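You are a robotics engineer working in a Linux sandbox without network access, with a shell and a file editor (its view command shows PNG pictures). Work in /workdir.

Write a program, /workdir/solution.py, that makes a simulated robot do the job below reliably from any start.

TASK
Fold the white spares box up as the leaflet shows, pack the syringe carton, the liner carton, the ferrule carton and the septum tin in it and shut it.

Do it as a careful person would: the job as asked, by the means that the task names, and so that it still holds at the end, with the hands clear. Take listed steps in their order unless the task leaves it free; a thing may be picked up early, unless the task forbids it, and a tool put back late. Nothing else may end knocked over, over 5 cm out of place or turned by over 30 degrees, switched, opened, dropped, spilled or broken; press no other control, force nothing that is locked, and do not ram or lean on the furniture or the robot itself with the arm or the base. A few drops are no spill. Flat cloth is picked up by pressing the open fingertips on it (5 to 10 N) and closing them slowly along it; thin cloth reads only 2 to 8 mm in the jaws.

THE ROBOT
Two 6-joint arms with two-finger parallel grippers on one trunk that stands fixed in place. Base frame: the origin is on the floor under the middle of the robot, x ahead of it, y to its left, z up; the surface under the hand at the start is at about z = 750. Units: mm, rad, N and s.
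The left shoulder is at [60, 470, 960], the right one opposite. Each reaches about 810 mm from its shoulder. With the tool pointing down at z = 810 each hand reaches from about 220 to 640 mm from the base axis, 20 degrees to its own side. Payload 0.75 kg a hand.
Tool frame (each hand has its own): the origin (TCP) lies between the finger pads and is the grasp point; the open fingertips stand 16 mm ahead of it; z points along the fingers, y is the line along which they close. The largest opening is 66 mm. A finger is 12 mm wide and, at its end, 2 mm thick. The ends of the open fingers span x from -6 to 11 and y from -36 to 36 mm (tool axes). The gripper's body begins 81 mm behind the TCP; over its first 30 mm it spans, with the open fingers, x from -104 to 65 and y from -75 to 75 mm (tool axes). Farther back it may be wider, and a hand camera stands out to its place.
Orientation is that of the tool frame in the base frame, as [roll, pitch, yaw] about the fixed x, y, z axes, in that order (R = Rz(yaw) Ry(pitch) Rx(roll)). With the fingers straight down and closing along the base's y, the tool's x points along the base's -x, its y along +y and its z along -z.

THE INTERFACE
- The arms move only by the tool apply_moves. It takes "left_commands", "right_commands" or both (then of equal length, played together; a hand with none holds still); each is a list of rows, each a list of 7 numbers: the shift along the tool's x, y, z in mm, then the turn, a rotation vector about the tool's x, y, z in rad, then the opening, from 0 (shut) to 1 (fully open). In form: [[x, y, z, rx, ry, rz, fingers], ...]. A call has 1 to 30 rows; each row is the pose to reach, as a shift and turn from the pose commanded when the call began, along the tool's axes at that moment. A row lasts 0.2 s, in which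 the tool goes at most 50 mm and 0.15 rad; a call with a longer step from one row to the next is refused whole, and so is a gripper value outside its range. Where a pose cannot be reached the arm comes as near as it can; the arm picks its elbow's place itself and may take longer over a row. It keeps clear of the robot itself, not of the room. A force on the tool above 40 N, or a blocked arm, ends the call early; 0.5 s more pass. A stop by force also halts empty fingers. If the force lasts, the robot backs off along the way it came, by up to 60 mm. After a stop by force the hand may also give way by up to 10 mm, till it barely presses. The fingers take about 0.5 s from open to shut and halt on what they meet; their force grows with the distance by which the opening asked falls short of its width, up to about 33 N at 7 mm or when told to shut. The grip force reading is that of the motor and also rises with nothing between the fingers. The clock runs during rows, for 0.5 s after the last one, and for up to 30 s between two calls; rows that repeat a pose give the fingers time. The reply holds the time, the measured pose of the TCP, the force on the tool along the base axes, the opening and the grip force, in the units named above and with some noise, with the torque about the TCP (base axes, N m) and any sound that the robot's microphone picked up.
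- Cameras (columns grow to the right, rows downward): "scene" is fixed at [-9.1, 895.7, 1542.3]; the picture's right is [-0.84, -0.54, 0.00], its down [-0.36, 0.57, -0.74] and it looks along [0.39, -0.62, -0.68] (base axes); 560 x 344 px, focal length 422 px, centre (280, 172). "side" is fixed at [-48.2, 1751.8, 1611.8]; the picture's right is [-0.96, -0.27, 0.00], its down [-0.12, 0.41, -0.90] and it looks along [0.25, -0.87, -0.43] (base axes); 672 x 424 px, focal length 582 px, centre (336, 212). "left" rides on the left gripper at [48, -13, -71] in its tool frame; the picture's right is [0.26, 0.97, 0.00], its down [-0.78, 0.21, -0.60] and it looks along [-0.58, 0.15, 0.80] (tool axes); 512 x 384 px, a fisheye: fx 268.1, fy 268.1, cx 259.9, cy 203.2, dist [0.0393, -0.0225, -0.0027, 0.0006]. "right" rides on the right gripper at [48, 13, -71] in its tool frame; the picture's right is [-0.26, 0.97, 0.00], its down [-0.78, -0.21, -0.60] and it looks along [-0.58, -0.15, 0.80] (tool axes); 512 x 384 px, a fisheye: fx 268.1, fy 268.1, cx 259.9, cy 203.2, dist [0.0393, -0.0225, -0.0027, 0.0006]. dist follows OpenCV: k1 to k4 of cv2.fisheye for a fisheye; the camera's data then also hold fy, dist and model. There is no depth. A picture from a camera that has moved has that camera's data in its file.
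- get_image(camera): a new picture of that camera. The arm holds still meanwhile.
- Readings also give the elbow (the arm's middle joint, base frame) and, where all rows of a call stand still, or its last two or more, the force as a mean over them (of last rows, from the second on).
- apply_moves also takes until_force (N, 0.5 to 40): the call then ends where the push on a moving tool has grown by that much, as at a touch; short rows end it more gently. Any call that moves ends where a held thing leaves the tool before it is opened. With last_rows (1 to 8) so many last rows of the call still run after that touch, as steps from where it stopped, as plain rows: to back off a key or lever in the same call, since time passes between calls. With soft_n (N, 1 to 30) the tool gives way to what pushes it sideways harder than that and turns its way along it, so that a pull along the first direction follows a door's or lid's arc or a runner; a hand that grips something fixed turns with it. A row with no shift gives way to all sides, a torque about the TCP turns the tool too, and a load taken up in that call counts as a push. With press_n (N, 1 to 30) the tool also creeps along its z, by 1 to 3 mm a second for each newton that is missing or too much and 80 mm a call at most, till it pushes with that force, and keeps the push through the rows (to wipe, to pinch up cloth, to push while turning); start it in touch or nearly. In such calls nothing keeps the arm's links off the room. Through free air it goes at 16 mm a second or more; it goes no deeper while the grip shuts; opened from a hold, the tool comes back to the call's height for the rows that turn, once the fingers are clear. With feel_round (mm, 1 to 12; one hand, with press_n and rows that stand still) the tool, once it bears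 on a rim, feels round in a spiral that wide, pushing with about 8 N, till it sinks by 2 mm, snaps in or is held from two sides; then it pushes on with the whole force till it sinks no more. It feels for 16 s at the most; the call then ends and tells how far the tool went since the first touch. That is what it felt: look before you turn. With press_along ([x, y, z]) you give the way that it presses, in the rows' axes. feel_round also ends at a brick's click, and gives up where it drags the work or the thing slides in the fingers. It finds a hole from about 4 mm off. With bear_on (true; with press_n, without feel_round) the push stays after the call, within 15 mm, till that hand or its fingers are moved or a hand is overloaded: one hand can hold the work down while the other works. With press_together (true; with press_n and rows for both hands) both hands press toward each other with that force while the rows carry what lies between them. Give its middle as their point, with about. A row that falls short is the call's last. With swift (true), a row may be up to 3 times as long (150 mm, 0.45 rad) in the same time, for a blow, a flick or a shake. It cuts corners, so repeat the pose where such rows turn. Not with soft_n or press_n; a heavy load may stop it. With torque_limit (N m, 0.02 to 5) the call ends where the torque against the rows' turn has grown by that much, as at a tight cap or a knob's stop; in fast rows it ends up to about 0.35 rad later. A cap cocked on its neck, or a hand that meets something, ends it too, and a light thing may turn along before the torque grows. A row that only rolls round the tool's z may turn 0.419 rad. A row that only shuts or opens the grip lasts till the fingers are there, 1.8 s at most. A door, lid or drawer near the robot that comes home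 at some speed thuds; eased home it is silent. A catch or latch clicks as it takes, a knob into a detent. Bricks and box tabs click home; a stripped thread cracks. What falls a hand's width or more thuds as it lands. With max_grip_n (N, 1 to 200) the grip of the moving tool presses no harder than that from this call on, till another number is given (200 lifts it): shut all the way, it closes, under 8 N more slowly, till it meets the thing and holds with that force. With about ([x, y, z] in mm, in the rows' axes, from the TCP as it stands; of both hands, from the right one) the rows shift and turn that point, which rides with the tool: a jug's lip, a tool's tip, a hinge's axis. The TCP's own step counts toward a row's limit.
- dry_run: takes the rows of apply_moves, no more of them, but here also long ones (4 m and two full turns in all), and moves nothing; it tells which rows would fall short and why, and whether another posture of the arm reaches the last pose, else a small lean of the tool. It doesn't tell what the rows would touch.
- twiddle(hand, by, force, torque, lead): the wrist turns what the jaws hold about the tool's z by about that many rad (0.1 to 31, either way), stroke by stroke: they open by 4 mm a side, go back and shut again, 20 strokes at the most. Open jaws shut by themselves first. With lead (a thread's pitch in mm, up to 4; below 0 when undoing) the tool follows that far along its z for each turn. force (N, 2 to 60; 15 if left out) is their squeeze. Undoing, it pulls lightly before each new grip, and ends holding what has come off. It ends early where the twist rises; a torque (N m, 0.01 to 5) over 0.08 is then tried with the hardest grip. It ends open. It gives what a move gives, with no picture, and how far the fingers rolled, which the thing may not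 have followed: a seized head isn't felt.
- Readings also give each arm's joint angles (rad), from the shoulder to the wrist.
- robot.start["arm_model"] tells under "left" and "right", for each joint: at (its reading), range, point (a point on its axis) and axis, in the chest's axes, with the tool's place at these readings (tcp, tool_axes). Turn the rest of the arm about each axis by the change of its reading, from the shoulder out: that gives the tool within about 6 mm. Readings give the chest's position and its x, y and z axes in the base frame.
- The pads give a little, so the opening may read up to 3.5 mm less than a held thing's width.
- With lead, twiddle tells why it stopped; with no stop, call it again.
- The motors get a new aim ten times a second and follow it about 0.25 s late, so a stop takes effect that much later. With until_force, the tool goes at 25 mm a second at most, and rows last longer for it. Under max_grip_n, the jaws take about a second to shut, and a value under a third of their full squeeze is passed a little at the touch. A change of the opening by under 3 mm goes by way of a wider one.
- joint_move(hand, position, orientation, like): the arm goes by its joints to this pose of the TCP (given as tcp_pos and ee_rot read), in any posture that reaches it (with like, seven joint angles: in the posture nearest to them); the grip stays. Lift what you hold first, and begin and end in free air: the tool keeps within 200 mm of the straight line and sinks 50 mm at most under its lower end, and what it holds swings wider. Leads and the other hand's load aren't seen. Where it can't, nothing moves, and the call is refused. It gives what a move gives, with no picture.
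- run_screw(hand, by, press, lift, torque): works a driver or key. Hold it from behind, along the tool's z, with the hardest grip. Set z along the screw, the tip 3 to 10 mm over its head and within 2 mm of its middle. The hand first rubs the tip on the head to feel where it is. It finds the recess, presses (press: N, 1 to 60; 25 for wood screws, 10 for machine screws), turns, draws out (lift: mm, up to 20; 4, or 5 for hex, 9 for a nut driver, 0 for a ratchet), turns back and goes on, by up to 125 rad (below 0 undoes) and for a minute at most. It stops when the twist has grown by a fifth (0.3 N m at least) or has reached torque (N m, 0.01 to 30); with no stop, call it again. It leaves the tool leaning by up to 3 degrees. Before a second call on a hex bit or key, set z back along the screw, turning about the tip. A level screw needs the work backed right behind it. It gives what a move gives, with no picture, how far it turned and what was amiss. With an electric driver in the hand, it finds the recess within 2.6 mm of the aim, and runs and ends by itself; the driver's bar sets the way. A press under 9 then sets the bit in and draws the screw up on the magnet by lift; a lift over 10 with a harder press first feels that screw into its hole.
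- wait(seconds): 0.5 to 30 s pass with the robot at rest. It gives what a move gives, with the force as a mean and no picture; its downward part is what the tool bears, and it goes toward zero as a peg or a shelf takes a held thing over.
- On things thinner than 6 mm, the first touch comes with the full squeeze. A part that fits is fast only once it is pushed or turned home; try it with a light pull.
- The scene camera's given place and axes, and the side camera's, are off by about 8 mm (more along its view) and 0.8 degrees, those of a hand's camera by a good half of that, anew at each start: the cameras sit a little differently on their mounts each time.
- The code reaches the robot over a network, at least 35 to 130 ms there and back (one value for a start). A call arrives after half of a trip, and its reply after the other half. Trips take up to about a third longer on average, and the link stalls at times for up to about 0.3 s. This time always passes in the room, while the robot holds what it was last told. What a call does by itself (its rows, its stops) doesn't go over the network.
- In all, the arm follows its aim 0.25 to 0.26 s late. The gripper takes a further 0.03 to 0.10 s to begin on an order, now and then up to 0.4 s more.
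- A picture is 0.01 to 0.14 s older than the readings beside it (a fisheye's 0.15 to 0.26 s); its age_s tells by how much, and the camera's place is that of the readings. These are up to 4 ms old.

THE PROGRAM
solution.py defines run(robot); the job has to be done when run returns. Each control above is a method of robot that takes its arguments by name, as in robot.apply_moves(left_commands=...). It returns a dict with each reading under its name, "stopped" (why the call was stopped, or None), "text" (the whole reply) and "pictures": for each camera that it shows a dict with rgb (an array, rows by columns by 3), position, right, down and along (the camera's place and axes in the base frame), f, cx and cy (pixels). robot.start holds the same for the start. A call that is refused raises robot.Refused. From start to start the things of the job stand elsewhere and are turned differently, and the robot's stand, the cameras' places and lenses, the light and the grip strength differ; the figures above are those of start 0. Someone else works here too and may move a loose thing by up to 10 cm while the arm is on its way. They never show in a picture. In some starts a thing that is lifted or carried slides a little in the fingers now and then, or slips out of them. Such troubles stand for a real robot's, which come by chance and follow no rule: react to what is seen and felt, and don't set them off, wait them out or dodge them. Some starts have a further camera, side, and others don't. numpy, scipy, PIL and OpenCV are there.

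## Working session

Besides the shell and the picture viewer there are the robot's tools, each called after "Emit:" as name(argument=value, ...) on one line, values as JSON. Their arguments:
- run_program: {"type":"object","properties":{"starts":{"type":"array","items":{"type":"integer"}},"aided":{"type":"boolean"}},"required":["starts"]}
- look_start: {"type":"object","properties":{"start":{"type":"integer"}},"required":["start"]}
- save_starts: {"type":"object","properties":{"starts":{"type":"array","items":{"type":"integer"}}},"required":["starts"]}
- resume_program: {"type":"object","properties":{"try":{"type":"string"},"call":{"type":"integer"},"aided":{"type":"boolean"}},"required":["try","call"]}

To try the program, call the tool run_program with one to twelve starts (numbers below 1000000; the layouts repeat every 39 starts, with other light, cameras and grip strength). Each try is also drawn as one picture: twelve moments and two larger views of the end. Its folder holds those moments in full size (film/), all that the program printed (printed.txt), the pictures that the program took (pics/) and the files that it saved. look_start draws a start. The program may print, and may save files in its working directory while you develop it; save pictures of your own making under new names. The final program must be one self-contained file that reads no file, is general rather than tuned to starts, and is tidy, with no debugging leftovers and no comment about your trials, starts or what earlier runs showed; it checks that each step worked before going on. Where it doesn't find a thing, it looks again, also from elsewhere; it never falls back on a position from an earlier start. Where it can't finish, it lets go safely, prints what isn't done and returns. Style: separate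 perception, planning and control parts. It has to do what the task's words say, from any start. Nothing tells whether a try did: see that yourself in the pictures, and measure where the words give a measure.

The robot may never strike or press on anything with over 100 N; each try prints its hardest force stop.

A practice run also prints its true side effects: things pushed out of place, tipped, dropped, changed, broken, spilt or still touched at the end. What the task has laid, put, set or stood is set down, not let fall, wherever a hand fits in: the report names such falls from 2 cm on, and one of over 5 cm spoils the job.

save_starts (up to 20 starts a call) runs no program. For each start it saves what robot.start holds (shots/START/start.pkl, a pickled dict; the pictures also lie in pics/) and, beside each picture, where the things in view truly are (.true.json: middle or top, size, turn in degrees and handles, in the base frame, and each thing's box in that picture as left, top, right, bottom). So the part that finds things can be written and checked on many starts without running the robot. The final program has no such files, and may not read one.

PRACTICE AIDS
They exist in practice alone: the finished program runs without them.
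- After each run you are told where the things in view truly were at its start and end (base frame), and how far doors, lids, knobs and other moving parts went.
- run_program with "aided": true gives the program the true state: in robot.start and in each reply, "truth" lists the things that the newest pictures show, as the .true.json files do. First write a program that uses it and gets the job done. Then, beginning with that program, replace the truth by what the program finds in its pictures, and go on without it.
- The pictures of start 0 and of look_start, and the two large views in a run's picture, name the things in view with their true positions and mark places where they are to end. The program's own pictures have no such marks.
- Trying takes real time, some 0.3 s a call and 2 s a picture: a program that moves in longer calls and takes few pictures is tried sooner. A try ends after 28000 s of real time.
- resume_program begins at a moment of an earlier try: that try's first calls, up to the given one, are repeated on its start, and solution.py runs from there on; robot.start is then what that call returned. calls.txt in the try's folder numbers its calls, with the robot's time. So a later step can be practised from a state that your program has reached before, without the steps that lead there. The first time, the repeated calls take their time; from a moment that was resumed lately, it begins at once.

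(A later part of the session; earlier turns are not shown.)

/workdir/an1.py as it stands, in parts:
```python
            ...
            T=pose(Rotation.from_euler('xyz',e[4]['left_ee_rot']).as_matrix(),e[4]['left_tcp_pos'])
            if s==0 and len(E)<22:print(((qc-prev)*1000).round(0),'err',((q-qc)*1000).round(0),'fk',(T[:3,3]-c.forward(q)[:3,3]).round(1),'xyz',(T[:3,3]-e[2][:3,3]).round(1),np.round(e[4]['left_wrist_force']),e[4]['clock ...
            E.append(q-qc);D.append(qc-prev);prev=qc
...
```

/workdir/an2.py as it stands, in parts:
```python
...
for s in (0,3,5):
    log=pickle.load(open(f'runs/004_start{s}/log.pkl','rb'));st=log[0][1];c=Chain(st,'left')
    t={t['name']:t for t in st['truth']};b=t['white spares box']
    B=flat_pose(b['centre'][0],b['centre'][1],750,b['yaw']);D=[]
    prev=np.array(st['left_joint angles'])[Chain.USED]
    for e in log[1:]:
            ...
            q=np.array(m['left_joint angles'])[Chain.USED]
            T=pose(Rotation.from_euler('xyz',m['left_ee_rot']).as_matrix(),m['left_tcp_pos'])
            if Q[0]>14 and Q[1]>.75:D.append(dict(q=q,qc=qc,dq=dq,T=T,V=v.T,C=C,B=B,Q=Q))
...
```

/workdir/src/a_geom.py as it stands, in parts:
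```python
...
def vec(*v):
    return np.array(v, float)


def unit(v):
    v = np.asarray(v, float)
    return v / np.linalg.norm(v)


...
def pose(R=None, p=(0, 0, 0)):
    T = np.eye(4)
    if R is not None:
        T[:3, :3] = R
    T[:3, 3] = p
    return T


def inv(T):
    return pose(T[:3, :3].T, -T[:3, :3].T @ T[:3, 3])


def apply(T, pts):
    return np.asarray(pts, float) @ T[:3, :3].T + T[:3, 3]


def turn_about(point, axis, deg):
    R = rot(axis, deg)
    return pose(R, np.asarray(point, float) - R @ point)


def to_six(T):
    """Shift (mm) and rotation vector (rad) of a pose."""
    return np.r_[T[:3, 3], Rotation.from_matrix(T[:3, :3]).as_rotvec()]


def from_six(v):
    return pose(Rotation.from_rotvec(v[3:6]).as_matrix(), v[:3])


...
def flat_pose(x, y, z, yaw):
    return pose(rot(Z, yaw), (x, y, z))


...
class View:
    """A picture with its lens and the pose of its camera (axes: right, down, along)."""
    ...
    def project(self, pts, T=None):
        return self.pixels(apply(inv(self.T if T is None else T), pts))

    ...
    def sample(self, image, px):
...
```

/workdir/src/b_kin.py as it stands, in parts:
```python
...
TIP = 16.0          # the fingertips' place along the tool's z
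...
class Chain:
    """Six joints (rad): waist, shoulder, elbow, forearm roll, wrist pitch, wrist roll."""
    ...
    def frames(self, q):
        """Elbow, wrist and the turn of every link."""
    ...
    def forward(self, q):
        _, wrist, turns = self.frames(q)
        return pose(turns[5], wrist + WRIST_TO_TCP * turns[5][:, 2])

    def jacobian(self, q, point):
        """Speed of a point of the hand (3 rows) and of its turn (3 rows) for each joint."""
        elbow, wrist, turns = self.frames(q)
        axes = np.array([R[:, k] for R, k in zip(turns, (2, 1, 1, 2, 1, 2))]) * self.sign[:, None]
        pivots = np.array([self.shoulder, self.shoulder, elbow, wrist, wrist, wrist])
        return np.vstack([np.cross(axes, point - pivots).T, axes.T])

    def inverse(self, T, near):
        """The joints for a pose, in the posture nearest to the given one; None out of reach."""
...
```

```bash
cd /workdir; cat > an3.py <<'E'
import sys,pickle
exec(open('src/a_geom.py').read());exec(open('src/b_kin.py').read())
np.set_printoptions(suppress=True,linewidth=200)
out=pickle.load(open('cal.pkl','rb'));st=pickle.load(open('shots/0/start.pkl','rb'));c=Chain(st,'left')
def grav(q):
    e,w,t=c.frames(q);T=c.forward(q);tau=np.zeros(6)
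    for m,p,n in ((.8,(c.shoulder+e)/2,2),(.75,(e+w)/2,3),(.7,w+T[:3,:3]@vec(-8,0,70),6)):
        J=c.jacobian(q,p);tau[:n]+=-9.81*m*J[2,:n]/1000
    return tau
for s,(sh,D) in out.items():
    M0=np.eye(4);Ms=[inv(d['T'])@d['V'] for d in D];M0=Ms[0]@from_six(np.mean([to_six(inv(Ms[0])@m) for m in Ms],0))
    G=np.array([grav(d['q']) for d in D])
    def res(x,mode,raw=False):
        r=[]
        for d,g in zip(D,G):
            dq=x[:6].copy()
            if mode>0: dq+=x[15:21]*g
            if mode>1: dq+=x[21:27]*np.tanh(g/.03)
            if mode>2: dq+=x[27:33]*np.tanh((d['qc']-d['q'])*0+d['dq']/.02)
            P=c.forward(d['q']+dq/1000)@M0@from_six(x[6:12]*[1,1,1,.001,.001,.001])
            Tt=flat_pose(x[12],x[13],0,0)@d['B']@flat_pose(0,0,0,x[14])@d['C']
            tip=apply(inv(M0),[0,0,16])
            r.append(np.r_[apply(Tt,tip)-apply(P,tip),np.degrees(to_six(Tt@inv(P))[3:])*2])
        r=np.array(r)
        if raw:return r
        return np.r_[r.ravel(),x[:6]/30,x[6:9]/4,x[9:12]/9,x[12:14],x[14]/.3,x[15:]/100]
    for mode in range(4):
        x=least_squares(res,np.zeros(33),args=(mode,),loss='soft_l1').x
        r=res(x,mode,True)
        print(s,mode,'rms',(r.std(0)/[1,1,1,2,2,2]).round(2),'off',x[:6].round(0),'cam',x[6:12].round(1),'k',x[15:21].round(0),'bl',x[21:27].round(0),'dir',x[27:].round(0))
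print(G.round(2)[:6])
E
python3 an3.py
```

```text
0 0 rms [1.46 0.61 0.81 0.27 0.46 0.14] off [  3.   2.  -0.  -1.  29. -25.] cam [-0.   1.1 -0.8 -1.3 -6.4 -1.7] k [0. 0. 0. 0. 0. 0.] bl [0. 0. 0. 0. 0. 0.] dir [0. 0. 0. 0. 0. 0.]
0 1 rms [1.42 0.57 0.77 0.27 0.46 0.14] off [  4.  -6.   6.  -1.  29. -25.] cam [ 0.   1.  -0.6 -1.3 -6.4 -1.8] k [-0.  1. -2. -0.  1. 20.] bl [0. 0. 0. 0. 0. 0.] dir [0. 0. 0. 0. 0. 0.]
0 2 rms [1.4  0.57 0.79 0.25 0.46 0.14] off [  4.  -1.   1.  -1.  30. -24.] cam [ 0.   0.9 -0.4 -1.3 -6.3 -1.8] k [ 0.  1. -3.  8.  7. -1.] bl [ 0. -8.  8. -0. -0.  4.] dir [0. 0. 0. 0. 0. 0.]
0 3 rms [1.36 0.49 0.76 0.25 0.48 0.17] off [  2.  -0.   0.  -0.  28. -25.] cam [-0.   1.5 -0.8 -1.  -4.9 -1. ] k [  0.   1.  -3.  -2. -14.  -0.] bl [-0. -5.  3. -1.  0.  8.] dir [-2. -0.  1. -2. -0.  2.]
3 0 rms [1.23 0.68 0.72 0.23 0.35 0.17] off [ 11.   1.   3. -29.  -1.  43.] cam [ 0.2 -1.3  0.5  3.   1.  -2.1] k [0. 0. 0. 0. 0. 0.] bl [0. 0. 0. 0. 0. 0.] dir [0. 0. 0. 0. 0. 0.]
3 1 rms [1.15 0.59 0.66 0.25 0.35 0.15] off [ 12.  -6.  13. -28.  -3.  43.] cam [ 0.3 -1.1  0.3  2.9  1.1 -2.1] k [  0.   1.  -4. -13. -10.  19.] bl [0. 0. 0. 0. 0. 0.] dir [0. 0. 0. 0. 0. 0.]
3 2 rms [1.12 0.59 0.69 0.24 0.36 0.16] off [ 12.  -1.   1. -28.  -2.  44.] cam [ 0.3 -1.2  0.6  2.8  1.3 -2. ] k [ 0.  1. -6.  1. -1. -1.] bl [ 0. -8. 17. -1. -1.  3.] dir [0. 0. 0. 0. 0. 0.]
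3 3 rms [1.08 0.54 0.72 0.22 0.35 0.19] off [ 12.  -0.   1. -29.  -2.  44.] cam [ 0.3 -0.8  0.2  3.6  1.7 -1.7] k [ 0.  1. -7. -7. -4. -0.] bl [ 0. -2. 17. -2. -1.  7.] dir [-2.  1.  0. -2.  1.  2.]
5 0 rms [1.88 0.86 1.08 0.42 0.8  0.15] off [  7.   2.  -1. -17.  37.  -1.] cam [ 3.3 -1.4 -1.5  3.1 -3.2 -3.2] k [0. 0. 0. 0. 0. 0.] bl [0. 0. 0. 0. 0. 0.] dir [0. 0. 0. 0. 0. 0.]
5 1 rms [1.84 0.91 1.07 0.42 0.81 0.14] off [  7.  -1.   6. -17.  38.  -1.] cam [ 3.3 -1.4 -1.6  2.7 -3.2 -3.1] k [ 0.  1. -3. -5. -1. 26.] bl [0. 0. 0. 0. 0. 0.] dir [0. 0. 0. 0. 0. 0.]
5 2 rms [1.84 0.92 1.07 0.41 0.81 0.14] off [  7.  -0.   1. -16.  41.  -1.] cam [ 3.3 -1.7 -1.1  2.8 -3.1 -3. ] k [-0.  1. -5.  1. -0. -0.] bl [-0. -3.  7.  0.  0.  6.] dir [0. 0. 0. 0. 0. 0.]
5 3 rms [1.8  0.87 0.92 0.44 0.81 0.17] off [  6.  -0.   1. -15.  39.  -1.] cam [ 3.5 -1.3 -1.2  2.8 -1.6 -1.9] k [  0.   2.  -7. -12.  -8.   0.] bl [-0. -4. 11.  0.  0.  7.] dir [-1. -2. -1. -1. -2.  1.]
[[ 0.    5.04  2.56  0.01  0.05  0.  ]
 [ 0.    5.5   2.7  -0.09 -0.06 -0.  ]
 [ 0.    6.97  2.7  -0.04 -0.15 -0.  ]
 [ 0.    6.06  2.53 -0.11 -0.15  0.02]
 [ 0.    4.66  2.39  0.05  0.04 -0.01]
 [ 0.    6.77  2.87 -0.1  -0.1   0.01]]
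```

```bash
cd /workdir; cat >> an3.py <<'E'
for s in (0,5):
    sh,D=out[s];Ms=[inv(d['T'])@d['V'] for d in D];M0=Ms[0]@from_six(np.mean([to_six(inv(Ms[0])@m) for m in Ms],0))
    G=np.array([grav(d['q']) for d in D]);x=least_squares(res,np.zeros(33),args=(0,),loss='soft_l1').x
    rows=[]
    for d,g in zip(D,G):
        Tt=flat_pose(x[12],x[13],0,0)@d['B']@flat_pose(0,0,0,x[14])@d['C']@inv(M0@from_six(x[6:12]*[1,1,1,.001,.001,.001]))
        q=c.inverse(Tt,d['q']);rows.append(np.r_[(q-d['q'])*1000,g[3:]*100,d['q'][3:]*10,np.sign(d['dq'][3:]),d['Q'][0]])
    rows=np.array(rows);print(rows[np.argsort(rows[:,7])].round(0))
E
python3 an3.py | tail -34
```

```text
[[  2.   3.  -1.  -0.  29. -26.   7. -21.  -2.  -1.  19.   6.   1.   1.   1.  33.]
 [ 11.  -1.  -4. -11.  32. -10. -11. -15.   2.   3.  14.  -2.   1.  -1.  -1.  33.]
 [  1.   9. -12.   2.  38. -26.  -4. -15.  -0.   2.  15.   5.  -1.   1.  -1.  32.]
 [  3.   3.  -1.  -3.  27. -24.  -2. -14.  -1.   1.  18.   5.  -1.   1.   1.  39.]
 [  6.  -2.   3.  -4.  24. -19. -14. -13.   2.   3.  14.  -5.   1.  -1.  -1.  26.]
 [ -4.  23. -36.   7.  53. -45.  16. -13.  -1.  -4.  15.  -4.  -1.   1.  -1.  34.]
 [  6.  -8.  16.  -5.  15. -16.  13. -13.  -2.  -2.  14.   7.  -1.   1.   1.  42.]
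 [  4.  -1.   2.  -3.  28. -24.  12. -12.  -0.  -5.  12.  -8.  -1.   1.  -1.  23.]
 [  3.  -3.   6.  -1.  24. -28.   6. -10.  -1.  -0.  14.  13.   1.   1.   1.  31.]
 [  6.  -6.   9.  -2.  22. -25.  11. -10.  -2.  -2.  13.  11.  -1.  -1.   1.  32.]
 [  3.  22. -30.  -0.  52. -19. -11. -10.   1.   3.  15.   4.   1.   1.   1.  31.]
 [  5.  -6.  14.  -7.  15. -15.  16.  -8.  -2.  -5.  12.   1.  -1.  -1.   1.  30.]
 [  9.  -1.   0.  -8.  27. -13. -14.  -7.   2.   3.  12.  -4.   1.  -1.   1.  21.]
 [  5.   1.   2.  -5.  25. -22.  -9.  -5.  -0.   4.  11.  13.   1.   1.   1.  39.]
 [ -6.  19. -23.   6.  42. -39.  13.  -1.  -2.  -3.  13.   3.  -1.  -1.  -1.  27.]
 [  4.   1.   1.  -3.  28. -26.  -1.   0.   0.   0.  10.  -1.  -1.  -1.  -1.  29.]
 [ -8.  11. -17.  20.  37. -56.   8.   3.  -1.  -4.   9. -10.  -1.  -1.  -1.  20.]
 [ -1.   0.  -3.   6.  33. -39.   5.   3.  -1.  -2.   9.  -1.  -1.  -1.  -1.  34.]
 [  2.  -4.   2.  -1.  28. -30.   2.   5.   0.   1.   8.  12.   1.  -1.   1.  31.]]
[[ 11.  -1.   3. -22.  35.   6. -11. -15.   2.   3.  14.  -2.   1.  -1.  -1.  41.]
 [  6.   7. -11. -15.  46.  -1.  -4. -15.  -0.   1.  15.   4.  -1.   1.  -1.  39.]
 [ 12.   0.  -1. -22.  37.  10. -14. -13.   2.   3.  14.  -6.   1.  -1.  -1.  25.]
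 [ -3.  15. -25.  -6.  52. -23.  17. -12.  -1.  -5.  14.  -5.  -1.   1.  -1.  31.]
 [ 13.  -3.   9. -25.  32.  13.  13. -11.  -0.  -5.  11.  -8.  -1.   1.  -1.  26.]
 [  5.  12. -15. -15.  50.   1. -10. -10.   1.   3.  15.   4.   1.   1.   1.  36.]
 [  5.   0.   5. -13.  34.  -6. -16.  -9.   2.   3.  15.  -8.   1.  -1.  -1.  15.]
 [ 14.   3.  -5. -28.  40.  16. -14.  -7.   2.   3.  13.  -5.   1.  -1.   1.  20.]
 [ 12.  -7.  17. -26.  19.  15.  16.  -6.  -2.  -5.  12.   0.  -1.  -1.   1.  21.]
 [  6.  12. -14. -18.  51.   2.  -9.  -6.  -0.   4.  12.  12.   1.   1.   1.  35.]
 [-20.  10. -33.  21.  64. -56.  13.  -0.  -2.  -3.  12.   2.  -1.  -1.  -1.  24.]
 [ 10.   1.   1. -20.  37.   7.  -1.   0.   0.   0.  10.  -2.  -1.  -1.  -1.  29.]
 [ -0.   3.  -5.  -9.  39. -13.   5.   4.  -1.  -2.   9.  -2.  -1.  -1.  -1.  34.]
 [ 11. -26.  34. -17.   5.  -4.   1.   5.   0.   1.   9.  12.   1.  -1.   1.  30.]
 [ -2.  13. -14.   1.  49. -25.  -5.   7.  -1.   0.   9. -14.   1.  -1.  -1.  15.]]
```

```bash
cd /workdir; cat > an4.py <<'E'
import sys,pickle
exec(open('src/a_geom.py').read());exec(open('src/b_kin.py').read())
np.set_printoptions(suppress=True,linewidth=200)
from PIL import Image
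ims=[]
for h in ('left','right'):
    Ms=[];acc=[]
    for s in range(39):
        d=pickle.load(open(f'shots/{s}/start.pkl','rb'));v=View(d['pictures'][h])
        m=d['arm_model'][h];q=np.array(m['at'])[Chain.USED];T=Chain(d,h).forward(q)
        Ms.append(inv(T)@v.T)
    M0=Ms[0]@from_six(np.mean([to_six(inv(Ms[0])@m) for m in Ms],0))
    print(h,M0.round(4),to_six(M0),np.std([to_six(inv(M0)@m) for m in Ms],0).round(3))
    row=[]
    for sy in (-1,1):
        s=12;xs=np.arange(-25,30,1/s);zs=np.arange(-25,25,1/s)
        P=np.stack(np.broadcast_arrays(xs[None,:],sy*33.,zs[:,None]),-1);acc=0
        for k in range(39):
            v=View(pickle.load(open(f'shots/{k}/start.pkl','rb'))['pictures'][h])
            im=v.sample(v.rgb,v.project(P,M0)).astype(float)
            if k==0: first=im
            acc=acc+np.clip(im/90,0,1)*200/39
        im=acc.astype(np.uint8).copy()
        for x in range(-20,30,5):
            for z in range(-20,25,2):cv2.circle(im,((x+25)*s,(z+25)*s),3 if x==0 and z in(0,16) else 1,(255,0,0),-1)
        row.append(im)
    ims.append(np.hstack(row))
Image.fromarray(np.vstack(ims)).save('v/a.png')
E
python3 an4.py
```

```text
left [[  0.2565  -0.7752  -0.5774  48.2869]
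 [  0.9666   0.2059   0.1529 -12.5665]
 [  0.0003  -0.5973   0.802  -70.9869]
 [  0.       0.       0.       1.    ]] [ 48.28688436 -12.56645058 -70.9868957   -0.54428077  -0.41910652   1.26358161] [0.246 0.661 0.443 0.001 0.001 0.001]
right [[ -0.2571  -0.775   -0.5773  48.2124]
 [  0.9664  -0.2062  -0.1535  12.5344]
 [ -0.      -0.5973   0.802  -71.4684]
 [  0.       0.       0.       1.    ]] [ 48.21243528  12.5343575  -71.46841706  -0.44856523  -0.58340496   1.76013195] [0.754 0.566 0.436 0.001 0.001 0.001]
```

View /workdir/v/a.png

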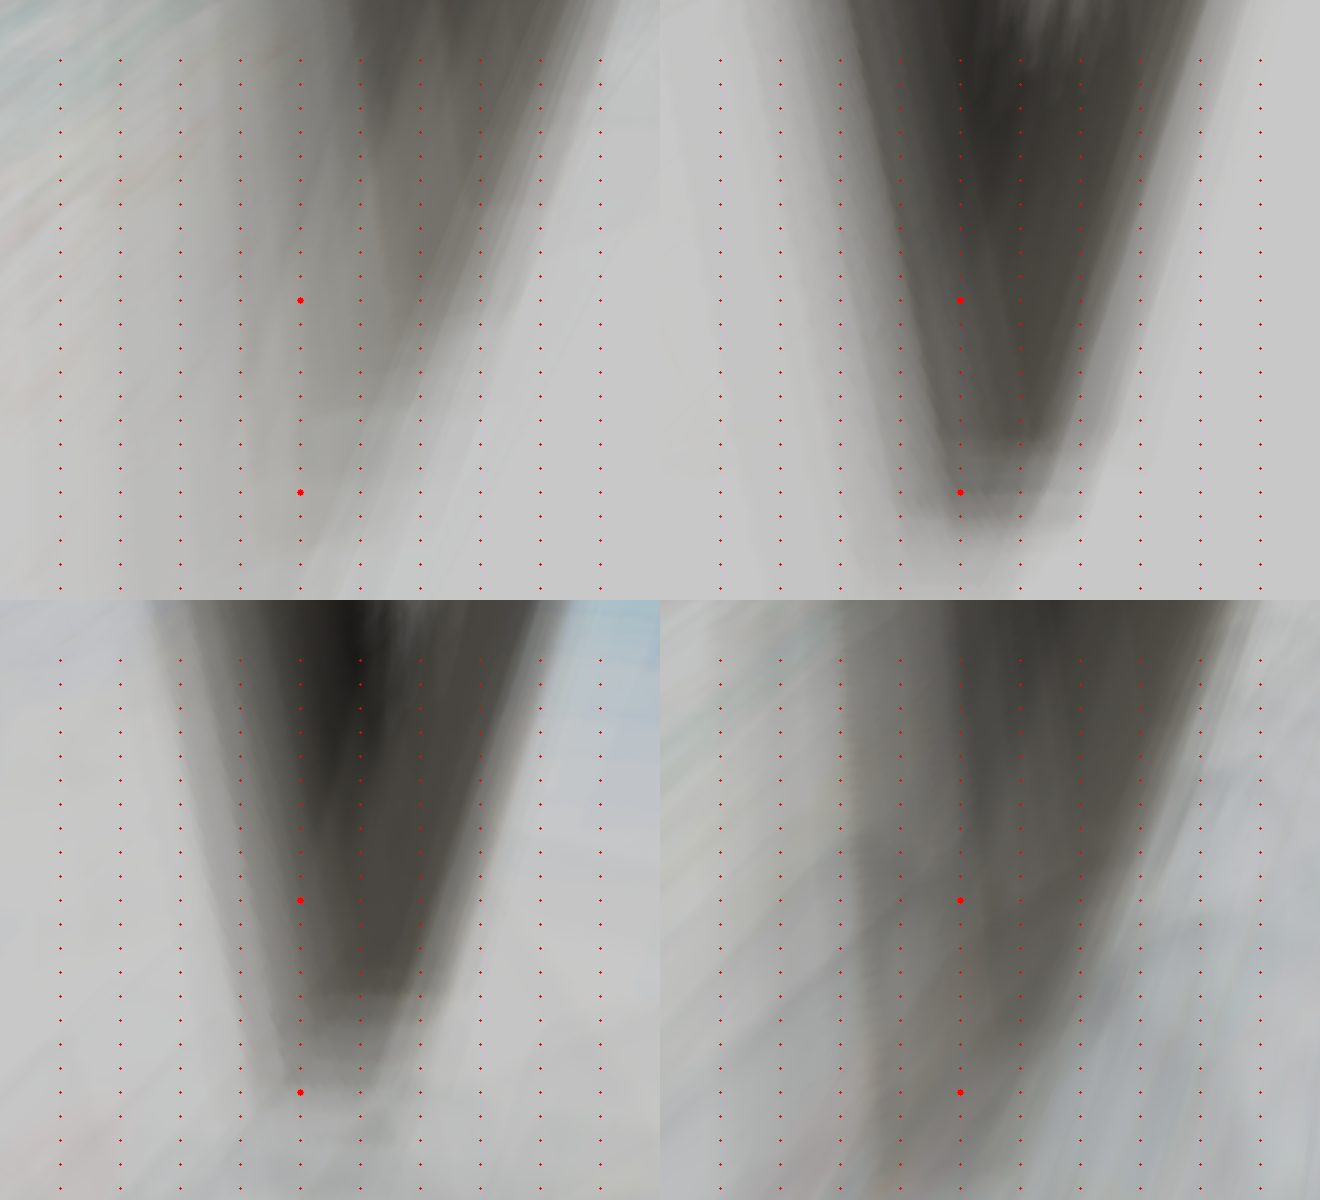

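```bash
cd /workdir; cat > an5.py <<'E'
import sys,pickle
exec(open('src/a_geom.py').read());exec(open('src/b_kin.py').read())
np.set_printoptions(suppress=True,linewidth=200)
from PIL import Image
from scipy.sparse import lil_matrix
def mount(h):
    s=1 if h=='left' else -1
    R=np.array([[s*0.2568,-0.7751,-0.5773],[0.9665,s*0.206,s*0.1532],[0,-0.5973,0.802]])
    return pose(Rotation.from_matrix(R).as_matrix(),(48.1,-s*12.85,-71.1))
def verts(f,w,sy):
    x0,x1,t0,x2,x3,g,t1=f
    V=[(x,sy*(w/2+y),16) for x in (x0,x1) for y in (0,t0)]+[(x,sy*(w/2+y),-14) for x in (x2,x3) for y in (g,t1)]
    return np.array(V)
EDGES=[(0,1),(2,3),(0,2),(1,3),(0,4),(1,5),(2,6),(3,7)]
def measure(v,g,M,f,w,W):
    out=[]
    for sy in (-1,1):
        if w<10 and 0:continue
        V=verts(f,w,sy);Vc=apply(inv(M),V);xy=(Vc[:,:2]/Vc[:,2:]).astype(np.float32)
        hull=list(cv2.convexHull(xy,returnPoints=False).ravel())
        for a,b in zip(hull,hull[1:]+hull[:1]):
            if (min(a,b),max(a,b)) not in EDGES:continue
            L=np.linalg.norm(V[a]-V[b])
            if L<4:continue
            for t in ([.3,.5,.7] if L<15 else np.linspace(.1,.9,6)):
                P=V[a]+(V[b]-V[a])*np.array([t-.03,t,t+.03])[:,None];px=v.project(P,M);d=unit(px[2]-px[0]);n=vec(-d[1],d[0])
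                if n@(px[1]-v.project(V.mean(0),M))<0:n=-n
                off=np.arange(-W-3,W+3.1,.25);pr=v.sample(g,px[1]+off[:,None,None]*n+np.array([-1,0,1])[None,:,None]*d).mean(1)
                r=ndimage.gaussian_filter1d(pr,3,order=1)[12:-12];k=r.argmax()
                if r[k]>3 and pr[k+12-10]<70: out.append((sy,a,b,t,*(px[1]+n*off[12+k]),*n))
    return np.array(out)
def resid(v,M,f,w,m):
    Vs={sy:verts(f,w,sy) for sy in(-1,1)}
    P=np.array([Vs[r[0]][int(r[1])]*(1-r[3])+Vs[r[0]][int(r[2])]*r[3] for r in m])
    return ((v.project(P,M)-m[:,4:6])*m[:,6:8]).sum(1)
f=np.array([-2,8,2,-10,17,1,8.]);items=[]
for s in range(39):
    d=pickle.load(open(f'shots/{s}/start.pkl','rb'))
    for h in ('left','right'):
        v=View(d['pictures'][h]);items.append([v,v.rgb.astype(np.float32).mean(2),mount(h),np.zeros(6),d[h+'_grip_width'],s,h])
sig=np.array([3,3,3,.008,.008,.008])
for W in (16,10,5,3,2,2):
    ms=[measure(v,g,M@from_six(x),f,w,W) for v,g,M,x,w,*_ in items]
    use=[i for i,m in enumerate(ms) if len(m)>24]
    def F(p):
        return np.concatenate([np.r_[resid(items[i][0],items[i][2]@from_six(p[7+6*k:13+6*k]),p[:7],items[i][4],ms[i])/.3,p[7+6*k:13+6*k]/sig] for k,i in enumerate(use)])
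    S=lil_matrix((sum(len(ms[i])+6 for i in use),7+6*len(use)));o=0
    for k,i in enumerate(use):
        n=len(ms[i])+6;S[o:o+n,:7]=1;S[o:o+n,7+6*k:13+6*k]=1;o+=n
    p=np.r_[f,np.concatenate([items[i][3] for i in use])]
    r=least_squares(F,p,jac_sparsity=S,loss='soft_l1',f_scale=2,x_scale=np.r_[np.ones(7),np.tile(sig,len(use))],max_nfev=25)
    f=r.x[:7]
    for k,i in enumerate(use):items[i][3]=r.x[7+6*k:13+6*k]
    xs=r.x[7:].reshape(-1,6)
    print(W,len(use),f.round(2),np.median(abs(r.fun))*.3,xs.mean(0).round(3),xs.std(0).round(3))
print([ (it[5],it[3].round(3)) for it in items if it[6]=='left' and it[5] in (0,3,5)])
v,g,M,x,w,*_=items[0];im=cv2.resize(v.rgb,None,fx=4,fy=4,interpolation=cv2.INTER_CUBIC)
im=(255*(im/255)**.6).astype(np.uint8)
for sy in(-1,1):
    V=verts(f,w,sy)
    for a,b in EDGES:
        px=(v.project(V[a]+(V[b]-V[a])*np.linspace(0,1,10)[:,None],M@from_six(x))+.5)*4-.5
        cv2.polylines(im,[px.round().astype(np.int32)],False,(255,0,0))
Image.fromarray(im[400:1100,300:1800]).save('v/a.png')
E
time python3 an5.py
```

```text
16 66 [ -2.08   7.38   3.07 -12.78  14.04   2.84  14.81] 0.1290724604395206 [ 0.549  0.397 -1.049 -0.     0.002 -0.   ] [2.188 1.788 4.89  0.006 0.01  0.007]
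10 65 [ -2.17   7.41   2.64 -12.73  13.77   2.85  14.58] 0.08985847590443993 [ 0.467  0.467 -1.026 -0.     0.002 -0.001] [2.031 2.109 5.017 0.005 0.004 0.005]
5 65 [ -2.19   7.47   2.38 -12.72  13.8    2.83  14.44] 0.045910444821410046 [ 0.468  0.483 -1.011 -0.     0.002 -0.001] [2.041 2.066 5.009 0.004 0.004 0.005]
3 65 [ -2.18   7.44   2.45 -12.78  13.71   2.86  14.72] 0.04373134706831833 [ 0.475  0.483 -1.024 -0.     0.002 -0.001] [2.021 2.087 5.012 0.004 0.004 0.005]
2 65 [ -2.19   7.5    2.27 -12.7   13.8    2.82  14.42] 0.04077790405315732 [ 0.481  0.49  -1.014 -0.     0.002 -0.001] [2.031 2.076 5.011 0.004 0.004 0.005]
2 65 [ -2.19   7.44   2.47 -12.78  13.74   2.86  14.64] 0.04115172231214728 [ 0.495  0.482 -1.02  -0.     0.002 -0.001] [2.013 2.076 5.016 0.004 0.004 0.005]
[(0, array([-0.799,  0.286,  0.746, -0.002, -0.004,  0.002])), (3, array([-0.082, -1.942,  1.615,  0.005, -0.   , -0.003])), (5, array([ 2.424, -1.53 , -0.109,  0.005,  0.002, -0.003]))]
real	0m22.413s
user	0m22.032s
sys	0m0.377s
```

View /workdir/v/a.png

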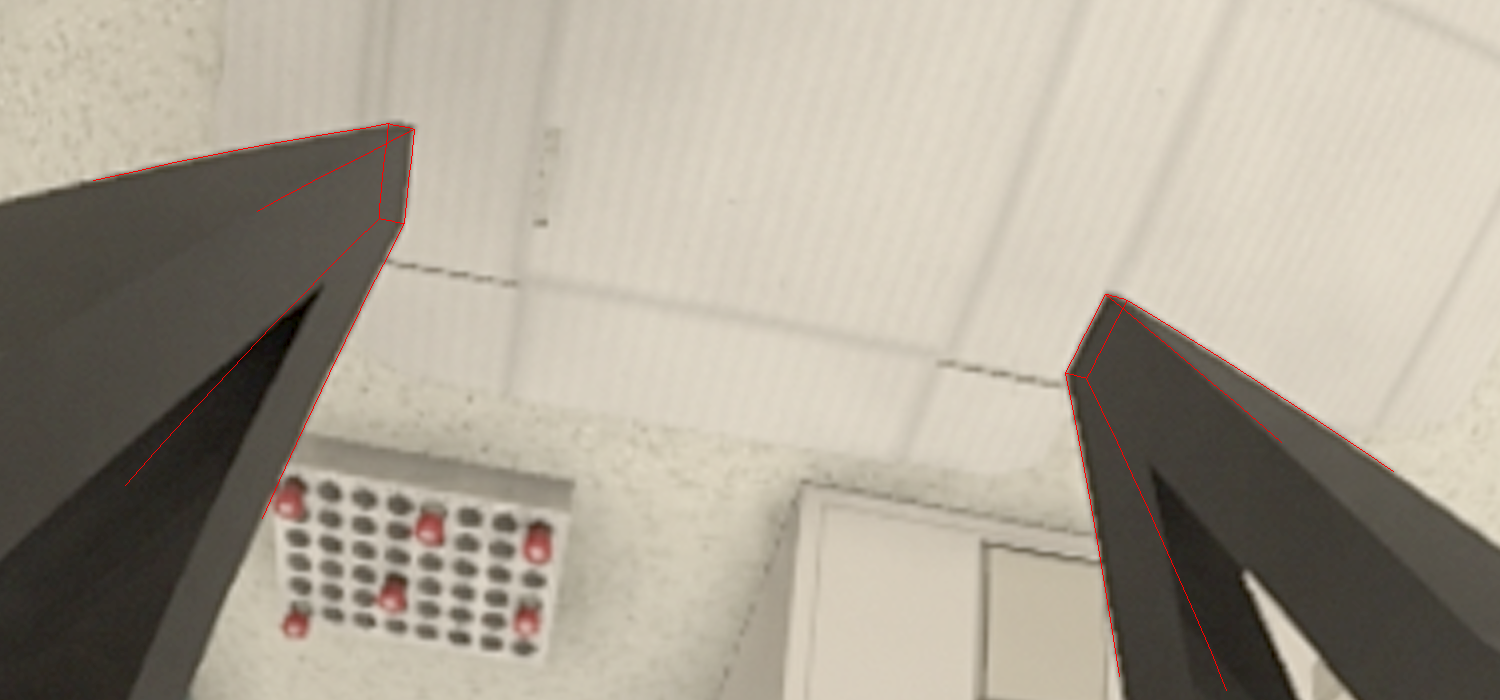

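```bash
cd /workdir; cat > an6.py <<'E'
import sys,pickle
exec(open('src/a_geom.py').read());exec(open('src/b_kin.py').read())
np.set_printoptions(suppress=True,linewidth=200)
src=open('an3.py').read();exec(src[src.index('def grav'):src.index('for s,(sh')])
for s in (0,3,5):
    log=pickle.load(open(f'runs/004_start{s}/log.pkl','rb'));st=log[0][1];c=Chain(st,'left')
    prev=np.array(st['left_joint angles'])[Chain.USED];E=[];D=[];TAU=[];G=[];Q=[]
    for e in log[1:]:
        if e[0]=='move' and e[1]=='left':
            r=e[4];T=pose(Rotation.from_euler('xyz',r['left_ee_rot']).as_matrix(),r['left_tcp_pos'])
            qc=e[3][-1];q=c.inverse(T,qc);J=c.jacobian(q,T[:3,3])
            TAU.append(J[:3].T@np.array(r['left_wrist_force'])/1000+J[3:].T@r['left_wrist_torque'])
            E.append(q-qc);D.append(qc-prev);prev=qc;G.append(grav(q));Q.append(q)
    E,D,TAU,G,Q=map(np.array,(E,D,TAU,G,Q))
    for j in range(6):
        A=np.c_[TAU[:,j],np.ones(len(E)),G[:,j]];x=np.linalg.lstsq(A,E[:,j]*1000,rcond=None)[0]
        p,n=D[:,j]>.05,D[:,j]<-.05
        print(s,j,'mrad/Nm,off,grav',x.round(1),'res',(A@x-E[:,j]*1000).std().round(1),'tau pos',TAU[p,j].mean().round(2),TAU[p,j].std().round(2),'neg',TAU[n,j].mean().round(2),TAU[n,j].std().round(2))
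    if s==0:
        k=np.abs(D[:,1])>.05;print(np.c_[G[k,1],D[k,1],TAU[k,1],E[k,1]*1000,G[k,2],D[k,2],TAU[k,2],E[k,2]*1000,Q[k,2]].round(2))
E
python3 an6.py
```

```text
0 0 mrad/Nm,off,grav [ 1.1 -0.5  0. ] res 3.2 tau pos -0.04 0.78 neg 0.23 0.65
0 1 mrad/Nm,off,grav [1.6 8.8 0.2] res 16.8 tau pos 0.76 1.46 neg 0.61 1.38
0 2 mrad/Nm,off,grav [ 1.6  5.7 -2.8] res 6.0 tau pos -3.35 2.55 neg 3.85 2.04
0 3 mrad/Nm,off,grav [ 1.4  4.  -9.8] res 4.8 tau pos 0.13 0.25 neg 0.01 0.22
0 4 mrad/Nm,off,grav [-0.4  1.4 -6.7] res 4.2 tau pos 1.61 2.26 neg -1.91 1.3
0 5 mrad/Nm,off,grav [103.   -2.2   8.8] res 3.9 tau pos -0.04 0.03 neg 0.02 0.03
[[  4.75   0.11  -2.38 -10.6    2.5    0.48  -2.38  -6.58   2.03]
 [  5.83   0.18   0.45 -11.42   2.79  -0.33   3.99   5.75   1.74]
 [  5.29  -0.13   0.16  26.04   2.68   0.09  -4.2   -9.32   1.82]
 [  6.81   0.34   1.45  -9.36   2.66  -0.34   5.22   6.91   1.41]
 [  5.79  -0.24   0.08  34.99   2.46   0.35  -4.46 -11.02   1.74]
 [  7.95   0.56   2.29   1.3    2.88  -0.95   5.75 -13.12   0.83]
 [  6.55  -0.4   -0.21  30.54   2.66   0.63  -4.83  -5.76   1.51]
 [  4.5   -0.37  -0.32  21.51   2.36   0.61  -4.15  -8.11   2.12]
 [  6.54   0.32   1.52  -7.22   2.84  -0.72   4.92   2.71   1.43]
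 [  6.2   -0.1   -0.22  29.91   2.63   0.32  -4.48  -4.47   1.64]
 [  6.56   0.05   0.73   9.95   2.77  -0.25   0.01  -1.71   1.45]
 [  6.41  -0.08   0.02  28.89   2.89   0.06  -4.87  -2.37   1.51]
 [  6.25   0.06  -0.78  -5.28   2.73  -0.02   1.04  -6.84   1.54]
 [  7.74   0.4    2.62  -2.03   2.99  -0.84   6.02  -6.32   0.89]
 [  5.32  -0.51  -0.34  25.75   2.43   1.02  -4.66  -2.37   1.92]
 [  5.33  -0.09   3.53  24.23   2.67  -0.04   2.7   13.6    1.87]
 [  6.57   0.31   0.98 -12.     2.67  -0.39   4.72   4.75   1.49]
 [  6.77  -0.08   2.74  28.28   3.04  -0.17   0.64  10.49   1.33]]
3 0 mrad/Nm,off,grav [-0.6  0.8  0. ] res 2.7 tau pos 0.05 0.71 neg 0.12 0.64
3 1 mrad/Nm,off,grav [-0.8  8.8  0.1] res 15.6 tau pos 1.04 1.24 neg 0.29 1.07
3 2 mrad/Nm,off,grav [ 1.8 -6.2  1.5] res 3.7 tau pos -4.02 0.89 neg 3.15 3.03
3 3 mrad/Nm,off,grav [ 0.3  5.8 -3.9] res 3.7 tau pos 0.1 0.21 neg -0.01 0.25
3 4 mrad/Nm,off,grav [-1.   3.3 14.4] res 3.9 tau pos 1.39 2.14 neg -1.85 0.96
3 5 mrad/Nm,off,grav [ 37.1  -4.  -21.7] res 3.9 tau pos -0.03 0.03 neg 0.02 0.03
5 0 mrad/Nm,off,grav [0.2 0.7 0. ] res 3.1 tau pos 0.24 0.54 neg 0.17 0.66
5 1 mrad/Nm,off,grav [ 0.8 11.8 -0.4] res 16.0 tau pos 1.26 1.16 neg 0.34 1.39
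5 2 mrad/Nm,off,grav [ 1.8  5.9 -3.2] res 4.0 tau pos -3.86 1.13 neg 4.22 1.47
5 3 mrad/Nm,off,grav [ 2.5  4.7 -6. ] res 4.3 tau pos 0.04 0.16 neg -0.09 0.26
5 4 mrad/Nm,off,grav [-0.8  3.7  9.6] res 4.2 tau pos 1.64 2.31 neg -1.6 1.44
5 5 mrad/Nm,off,grav [63.1 -2.4  9. ] res 4.6 tau pos -0.03 0.04 neg 0.03 0.04
```

```bash
cd /workdir; cat > src/c_model.py <<'E'


# =====================================================================================
# The box: panels of the blank in the floor's frame (x to its right, y to its back, z up)
# =====================================================================================

TABLE_Z = 750.0
CARD = 2.9          # thickness of the card


class Panel:
    def __init__(self, parent, outline, hinge=None, outward=None):
        """The outline is convex; the hinge is a point of the crease, outward leads away from it."""
        self.parent = parent
        self.outline = np.array(outline, float)
        if cv2.contourArea(self.outline.astype(np.float32), True) < 0:
            self.outline = self.outline[::-1]
        sides = np.roll(self.outline, -1, 0) - self.outline
        self.normals = np.c_[sides[:, 1], -sides[:, 0]] / np.linalg.norm(sides, axis=1)[:, None]
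        self.offsets = (self.normals * self.outline).sum(1)
        if parent:
            self.hinge, self.outward = vec(*hinge, CARD / 2), vec(*outward, 0)
            self.axis = np.cross(self.outward, Z)
            self.length = float((self.outline @ outward).max() - np.dot(hinge, outward))

    def outside(self, xy):
        """How far points of the panel's plane lie beyond its outline."""
        return (xy @ self.normals.T - self.offsets).max(-1)


def _blank():
    def across(*half):
        return list(half) + [(-x, y) for x, y in reversed(half)]

    panels = {"floor": Panel(None, across((91.5, -81.5), (91.5, 81.5))),
              "front": Panel("floor", across((92.5, -134.7), (92.5, -81.5)), (0, -81.5), (0, -1)),
              "top": Panel("front", across((89, -141.5), (89, -134.7)), (0, -134.7), (0, -1)),
              "inner": Panel("top", across((85.5, -191.3), (88.5, -141.5)), (0, -141.5), (0, -1)),
              "back": Panel("floor", across((92, 81.5), (92, 135)), (0, 81.5), (0, 1)),
              "lid": Panel("back", across((87.5, 135), (87.5, 288)), (0, 135), (0, 1)),
              "flap": Panel("lid", across((83.5, 288), (71.5, 333.5)), (0, 288), (0, 1))}
    ear = [(95, 78), (142.5, 78), (142, 121.5), (133, 137.7), (95, 137.7)]
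    wing = [(87.5, 142.3), (101, 146.7), (112, 156.7), (124, 173.3), (132.5, 191.7), (132.5, 265.7), (87.5, 282)]
    for s, tag in ((-1, "l"), (1, "r")):
        side = [(s * x, y) for x, y in ((91.5, -78), (144.7, -78), (144.7, 78), (91.5, 78))]
        panels["side_" + tag] = Panel("floor", side, (s * 91.5, 0), (s, 0))
        for e, end in ((-1, "f"), (1, "b")):
            panels["ear_" + tag + end] = Panel("side_" + tag, [(s * x, e * y) for x, y in ear], (s * 118, e * 78), (0, e))
        panels["wing_" + tag] = Panel("lid", [(s * x, y) for x, y in wing], (s * 87.5, 212), (s, 0))
    return panels


PANELS = _blank()
NAMES = list(PANELS)
HINGES = NAMES[1:]


def carried_by(hinge, name):
    while name and name != hinge:
        name = PANELS[name].parent
    return name == hinge


def panel_poses(floor, angles):
    """Pose of every panel's flat coordinates, from the floor's pose and the folds' angles."""
    poses = {"floor": floor}
    for name in HINGES:
        p = PANELS[name]
        poses[name] = poses[p.parent] @ turn_about(p.hinge, p.axis, angles.get(name, 0.0))
    return poses


def finger_corners(opening, side):
    """Corners of the last 30 mm of a finger in the tool's frame; side is the sign of its y."""
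    half = opening / 2
    return np.array([(x, side * (half + y), TIP) for x in (-2.2, 7.45) for y in (0, 2.4)]
                    + [(x, side * (half + y), TIP - 30) for x in (-12.75, 13.75) for y in (2.85, 14.6)])
E
cat > src/d_see.py <<'E'


# =====================================================================================
# Perception: one Gaussian belief over the arms' errors, the box's place and its folds
# =====================================================================================

class Belief:
    def __init__(self):
        self.x, self.P, self.at = np.zeros(0), np.zeros((0, 0)), {}

    def add(self, name, sigma):
        n, k = len(self.x), len(sigma)
        self.at[name] = np.arange(n, n + k)
        self.x = np.r_[self.x, np.zeros(k)]
        self.P = np.pad(self.P, (0, k))
        self.reset(name, 0.0, sigma)

    def reset(self, name, mean, sigma):
        i = self.at[name]
        self.x[i] = mean
        self.P[i, :] = self.P[:, i] = 0
        self.P[i, i] = np.square(sigma)

    def loosen(self, name, sigma):
        i = self.at[name]
        self.P[i, i] += np.square(sigma)

    def __getitem__(self, name):
        return self.x[self.at[name]]

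    def sigma(self, name):
        return np.sqrt(np.diag(self.P)[self.at[name]])

    def solve(self, x, J, residual, noise, reach):
        """A robust step from x: the new mean, its covariance and the measurements' weights."""
        prior = np.linalg.inv(self.P)
        new, weight = x, np.ones(len(residual))
        for _ in range(6):
            w = weight / noise**2
            H = prior + J.T @ (J * w[:, None])
            new = x + np.linalg.solve(H, J.T @ (w * residual) - prior @ (x - self.x))
            weight = 1 / (1 + ((residual - J @ (new - x)) / reach)**2)**2
        P = np.linalg.inv(H)
        return new, (P + P.T) / 2, weight


class HandEye:
    """How a hand and its camera truly lie, given the readings: joint offsets, sag and mount."""

    def __init__(self, belief, chain, side):
        self.belief, self.chain, self.side = belief, chain, side
        s = 1 if side == "left" else -1
        axes = [[s * 0.2568, -0.7751, -0.5773], [0.9665, s * 0.206, s * 0.1532], [0, -0.5973, 0.802]]
        self.mount = pose(Rotation.from_matrix(axes).as_matrix(), (48.1, -s * 12.85, -71.1))
        belief.add(side + " joints", [0.01, 0.012, 0.012, 0.04, 0.04, 0.04, 0.002, 0.003])
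        belief.add(side + " mount", [2.2, 2.2, 5, 0.005, 0.005, 0.005])

    def loads(self, q):
        """Gravity's torque (N m) on the shoulder and the elbow."""
        elbow, wrist, turns = self.chain.frames(q)
        ahead = turns[0][:, 0]
        hand = wrist + 70 * turns[5][:, 2]
        outer = 7.4 * (elbow + wrist) / 2 + 6.9 * hand
        about_elbow = (outer - 14.3 * elbow) @ ahead
        about_shoulder = about_elbow + 18.2 * (elbow - self.chain.shoulder) @ ahead
        return vec(about_shoulder, about_elbow) / 1000

    def _terms(self, q):
        """The joints' errors for each unknown."""
        terms = np.eye(6, 8)
        terms[1, 6], terms[2, 7] = self.loads(q) - (6.0, 2.6)
        return terms

    def error(self, q, x=None):
        return self._terms(q) @ (self.belief.x if x is None else x)[self.belief.at[self.side + " joints"]]

    def camera(self, q, x):
        """The poses of the tool and its camera at the read joints q."""
        at = self.belief.at
        tool = self.chain.forward(q + self.error(q, x)) @ from_six(x[at["play"]])
        return tool, tool @ self.mount @ from_six(x[at[self.side + " mount"]])

    def twists(self, q, x):
        """For each block of unknowns the camera's twists about the base's origin."""
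        tool, camera = self.camera(q, x)
        return {self.side + " joints": self.chain.jacobian(q, np.zeros(3)) @ self._terms(q),
                "play": own_twists(tool), self.side + " mount": own_twists(camera)}


def own_twists(T):
    """Twists about the base's origin of shifts along and turns about a frame's own axes."""
    R, p = T[:3, :3], T[:3, 3]
    return np.block([[R, np.cross(p, R.T).T], [np.zeros((3, 3)), R]])


class Marks:
    """Short pieces of the creases, slots and cut edges of the blank."""

    def __init__(self, piece=19.0):
        rows = []
        for k, (name, p) in enumerate(PANELS.items()):
            joined = [c for c in PANELS.values() if c.parent == name] + ([p] if p.parent else [])
            for a, b, n in zip(p.outline, np.roll(p.outline, -1, 0), p.normals):
                crease = next((c for c in joined if max(abs((e - c.hinge[:2]) @ c.outward[:2]) for e in (a, b)) < 0.1), None)
                length = np.linalg.norm(b - a)
                if (crease is None or crease is p) and length > 12:
                    cuts = np.linspace(2 / length, 1 - 2 / length, max(1, round(length / piece)) + 1)
                    rows += [(k, crease is p, *(a + (b - a) * s), *(a + (b - a) * t), *n) for s, t in zip(cuts, cuts[1:])]
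        rows = np.array(rows, float)
        self.panel, self.crease = rows[:, 0].astype(int), rows[:, 1] > 0
        self.a, self.b, self.normal = (np.c_[rows[:, i:i + 2], np.zeros(len(rows))] for i in (2, 4, 6))
        self.parent = np.array([NAMES.index(PANELS[NAMES[k]].parent or "floor") for k in self.panel])
        self.carried = np.array([[carried_by(h, NAMES[k]) for h in HINGES] for k in self.panel])
E
echo
```

```text
(no output)
```

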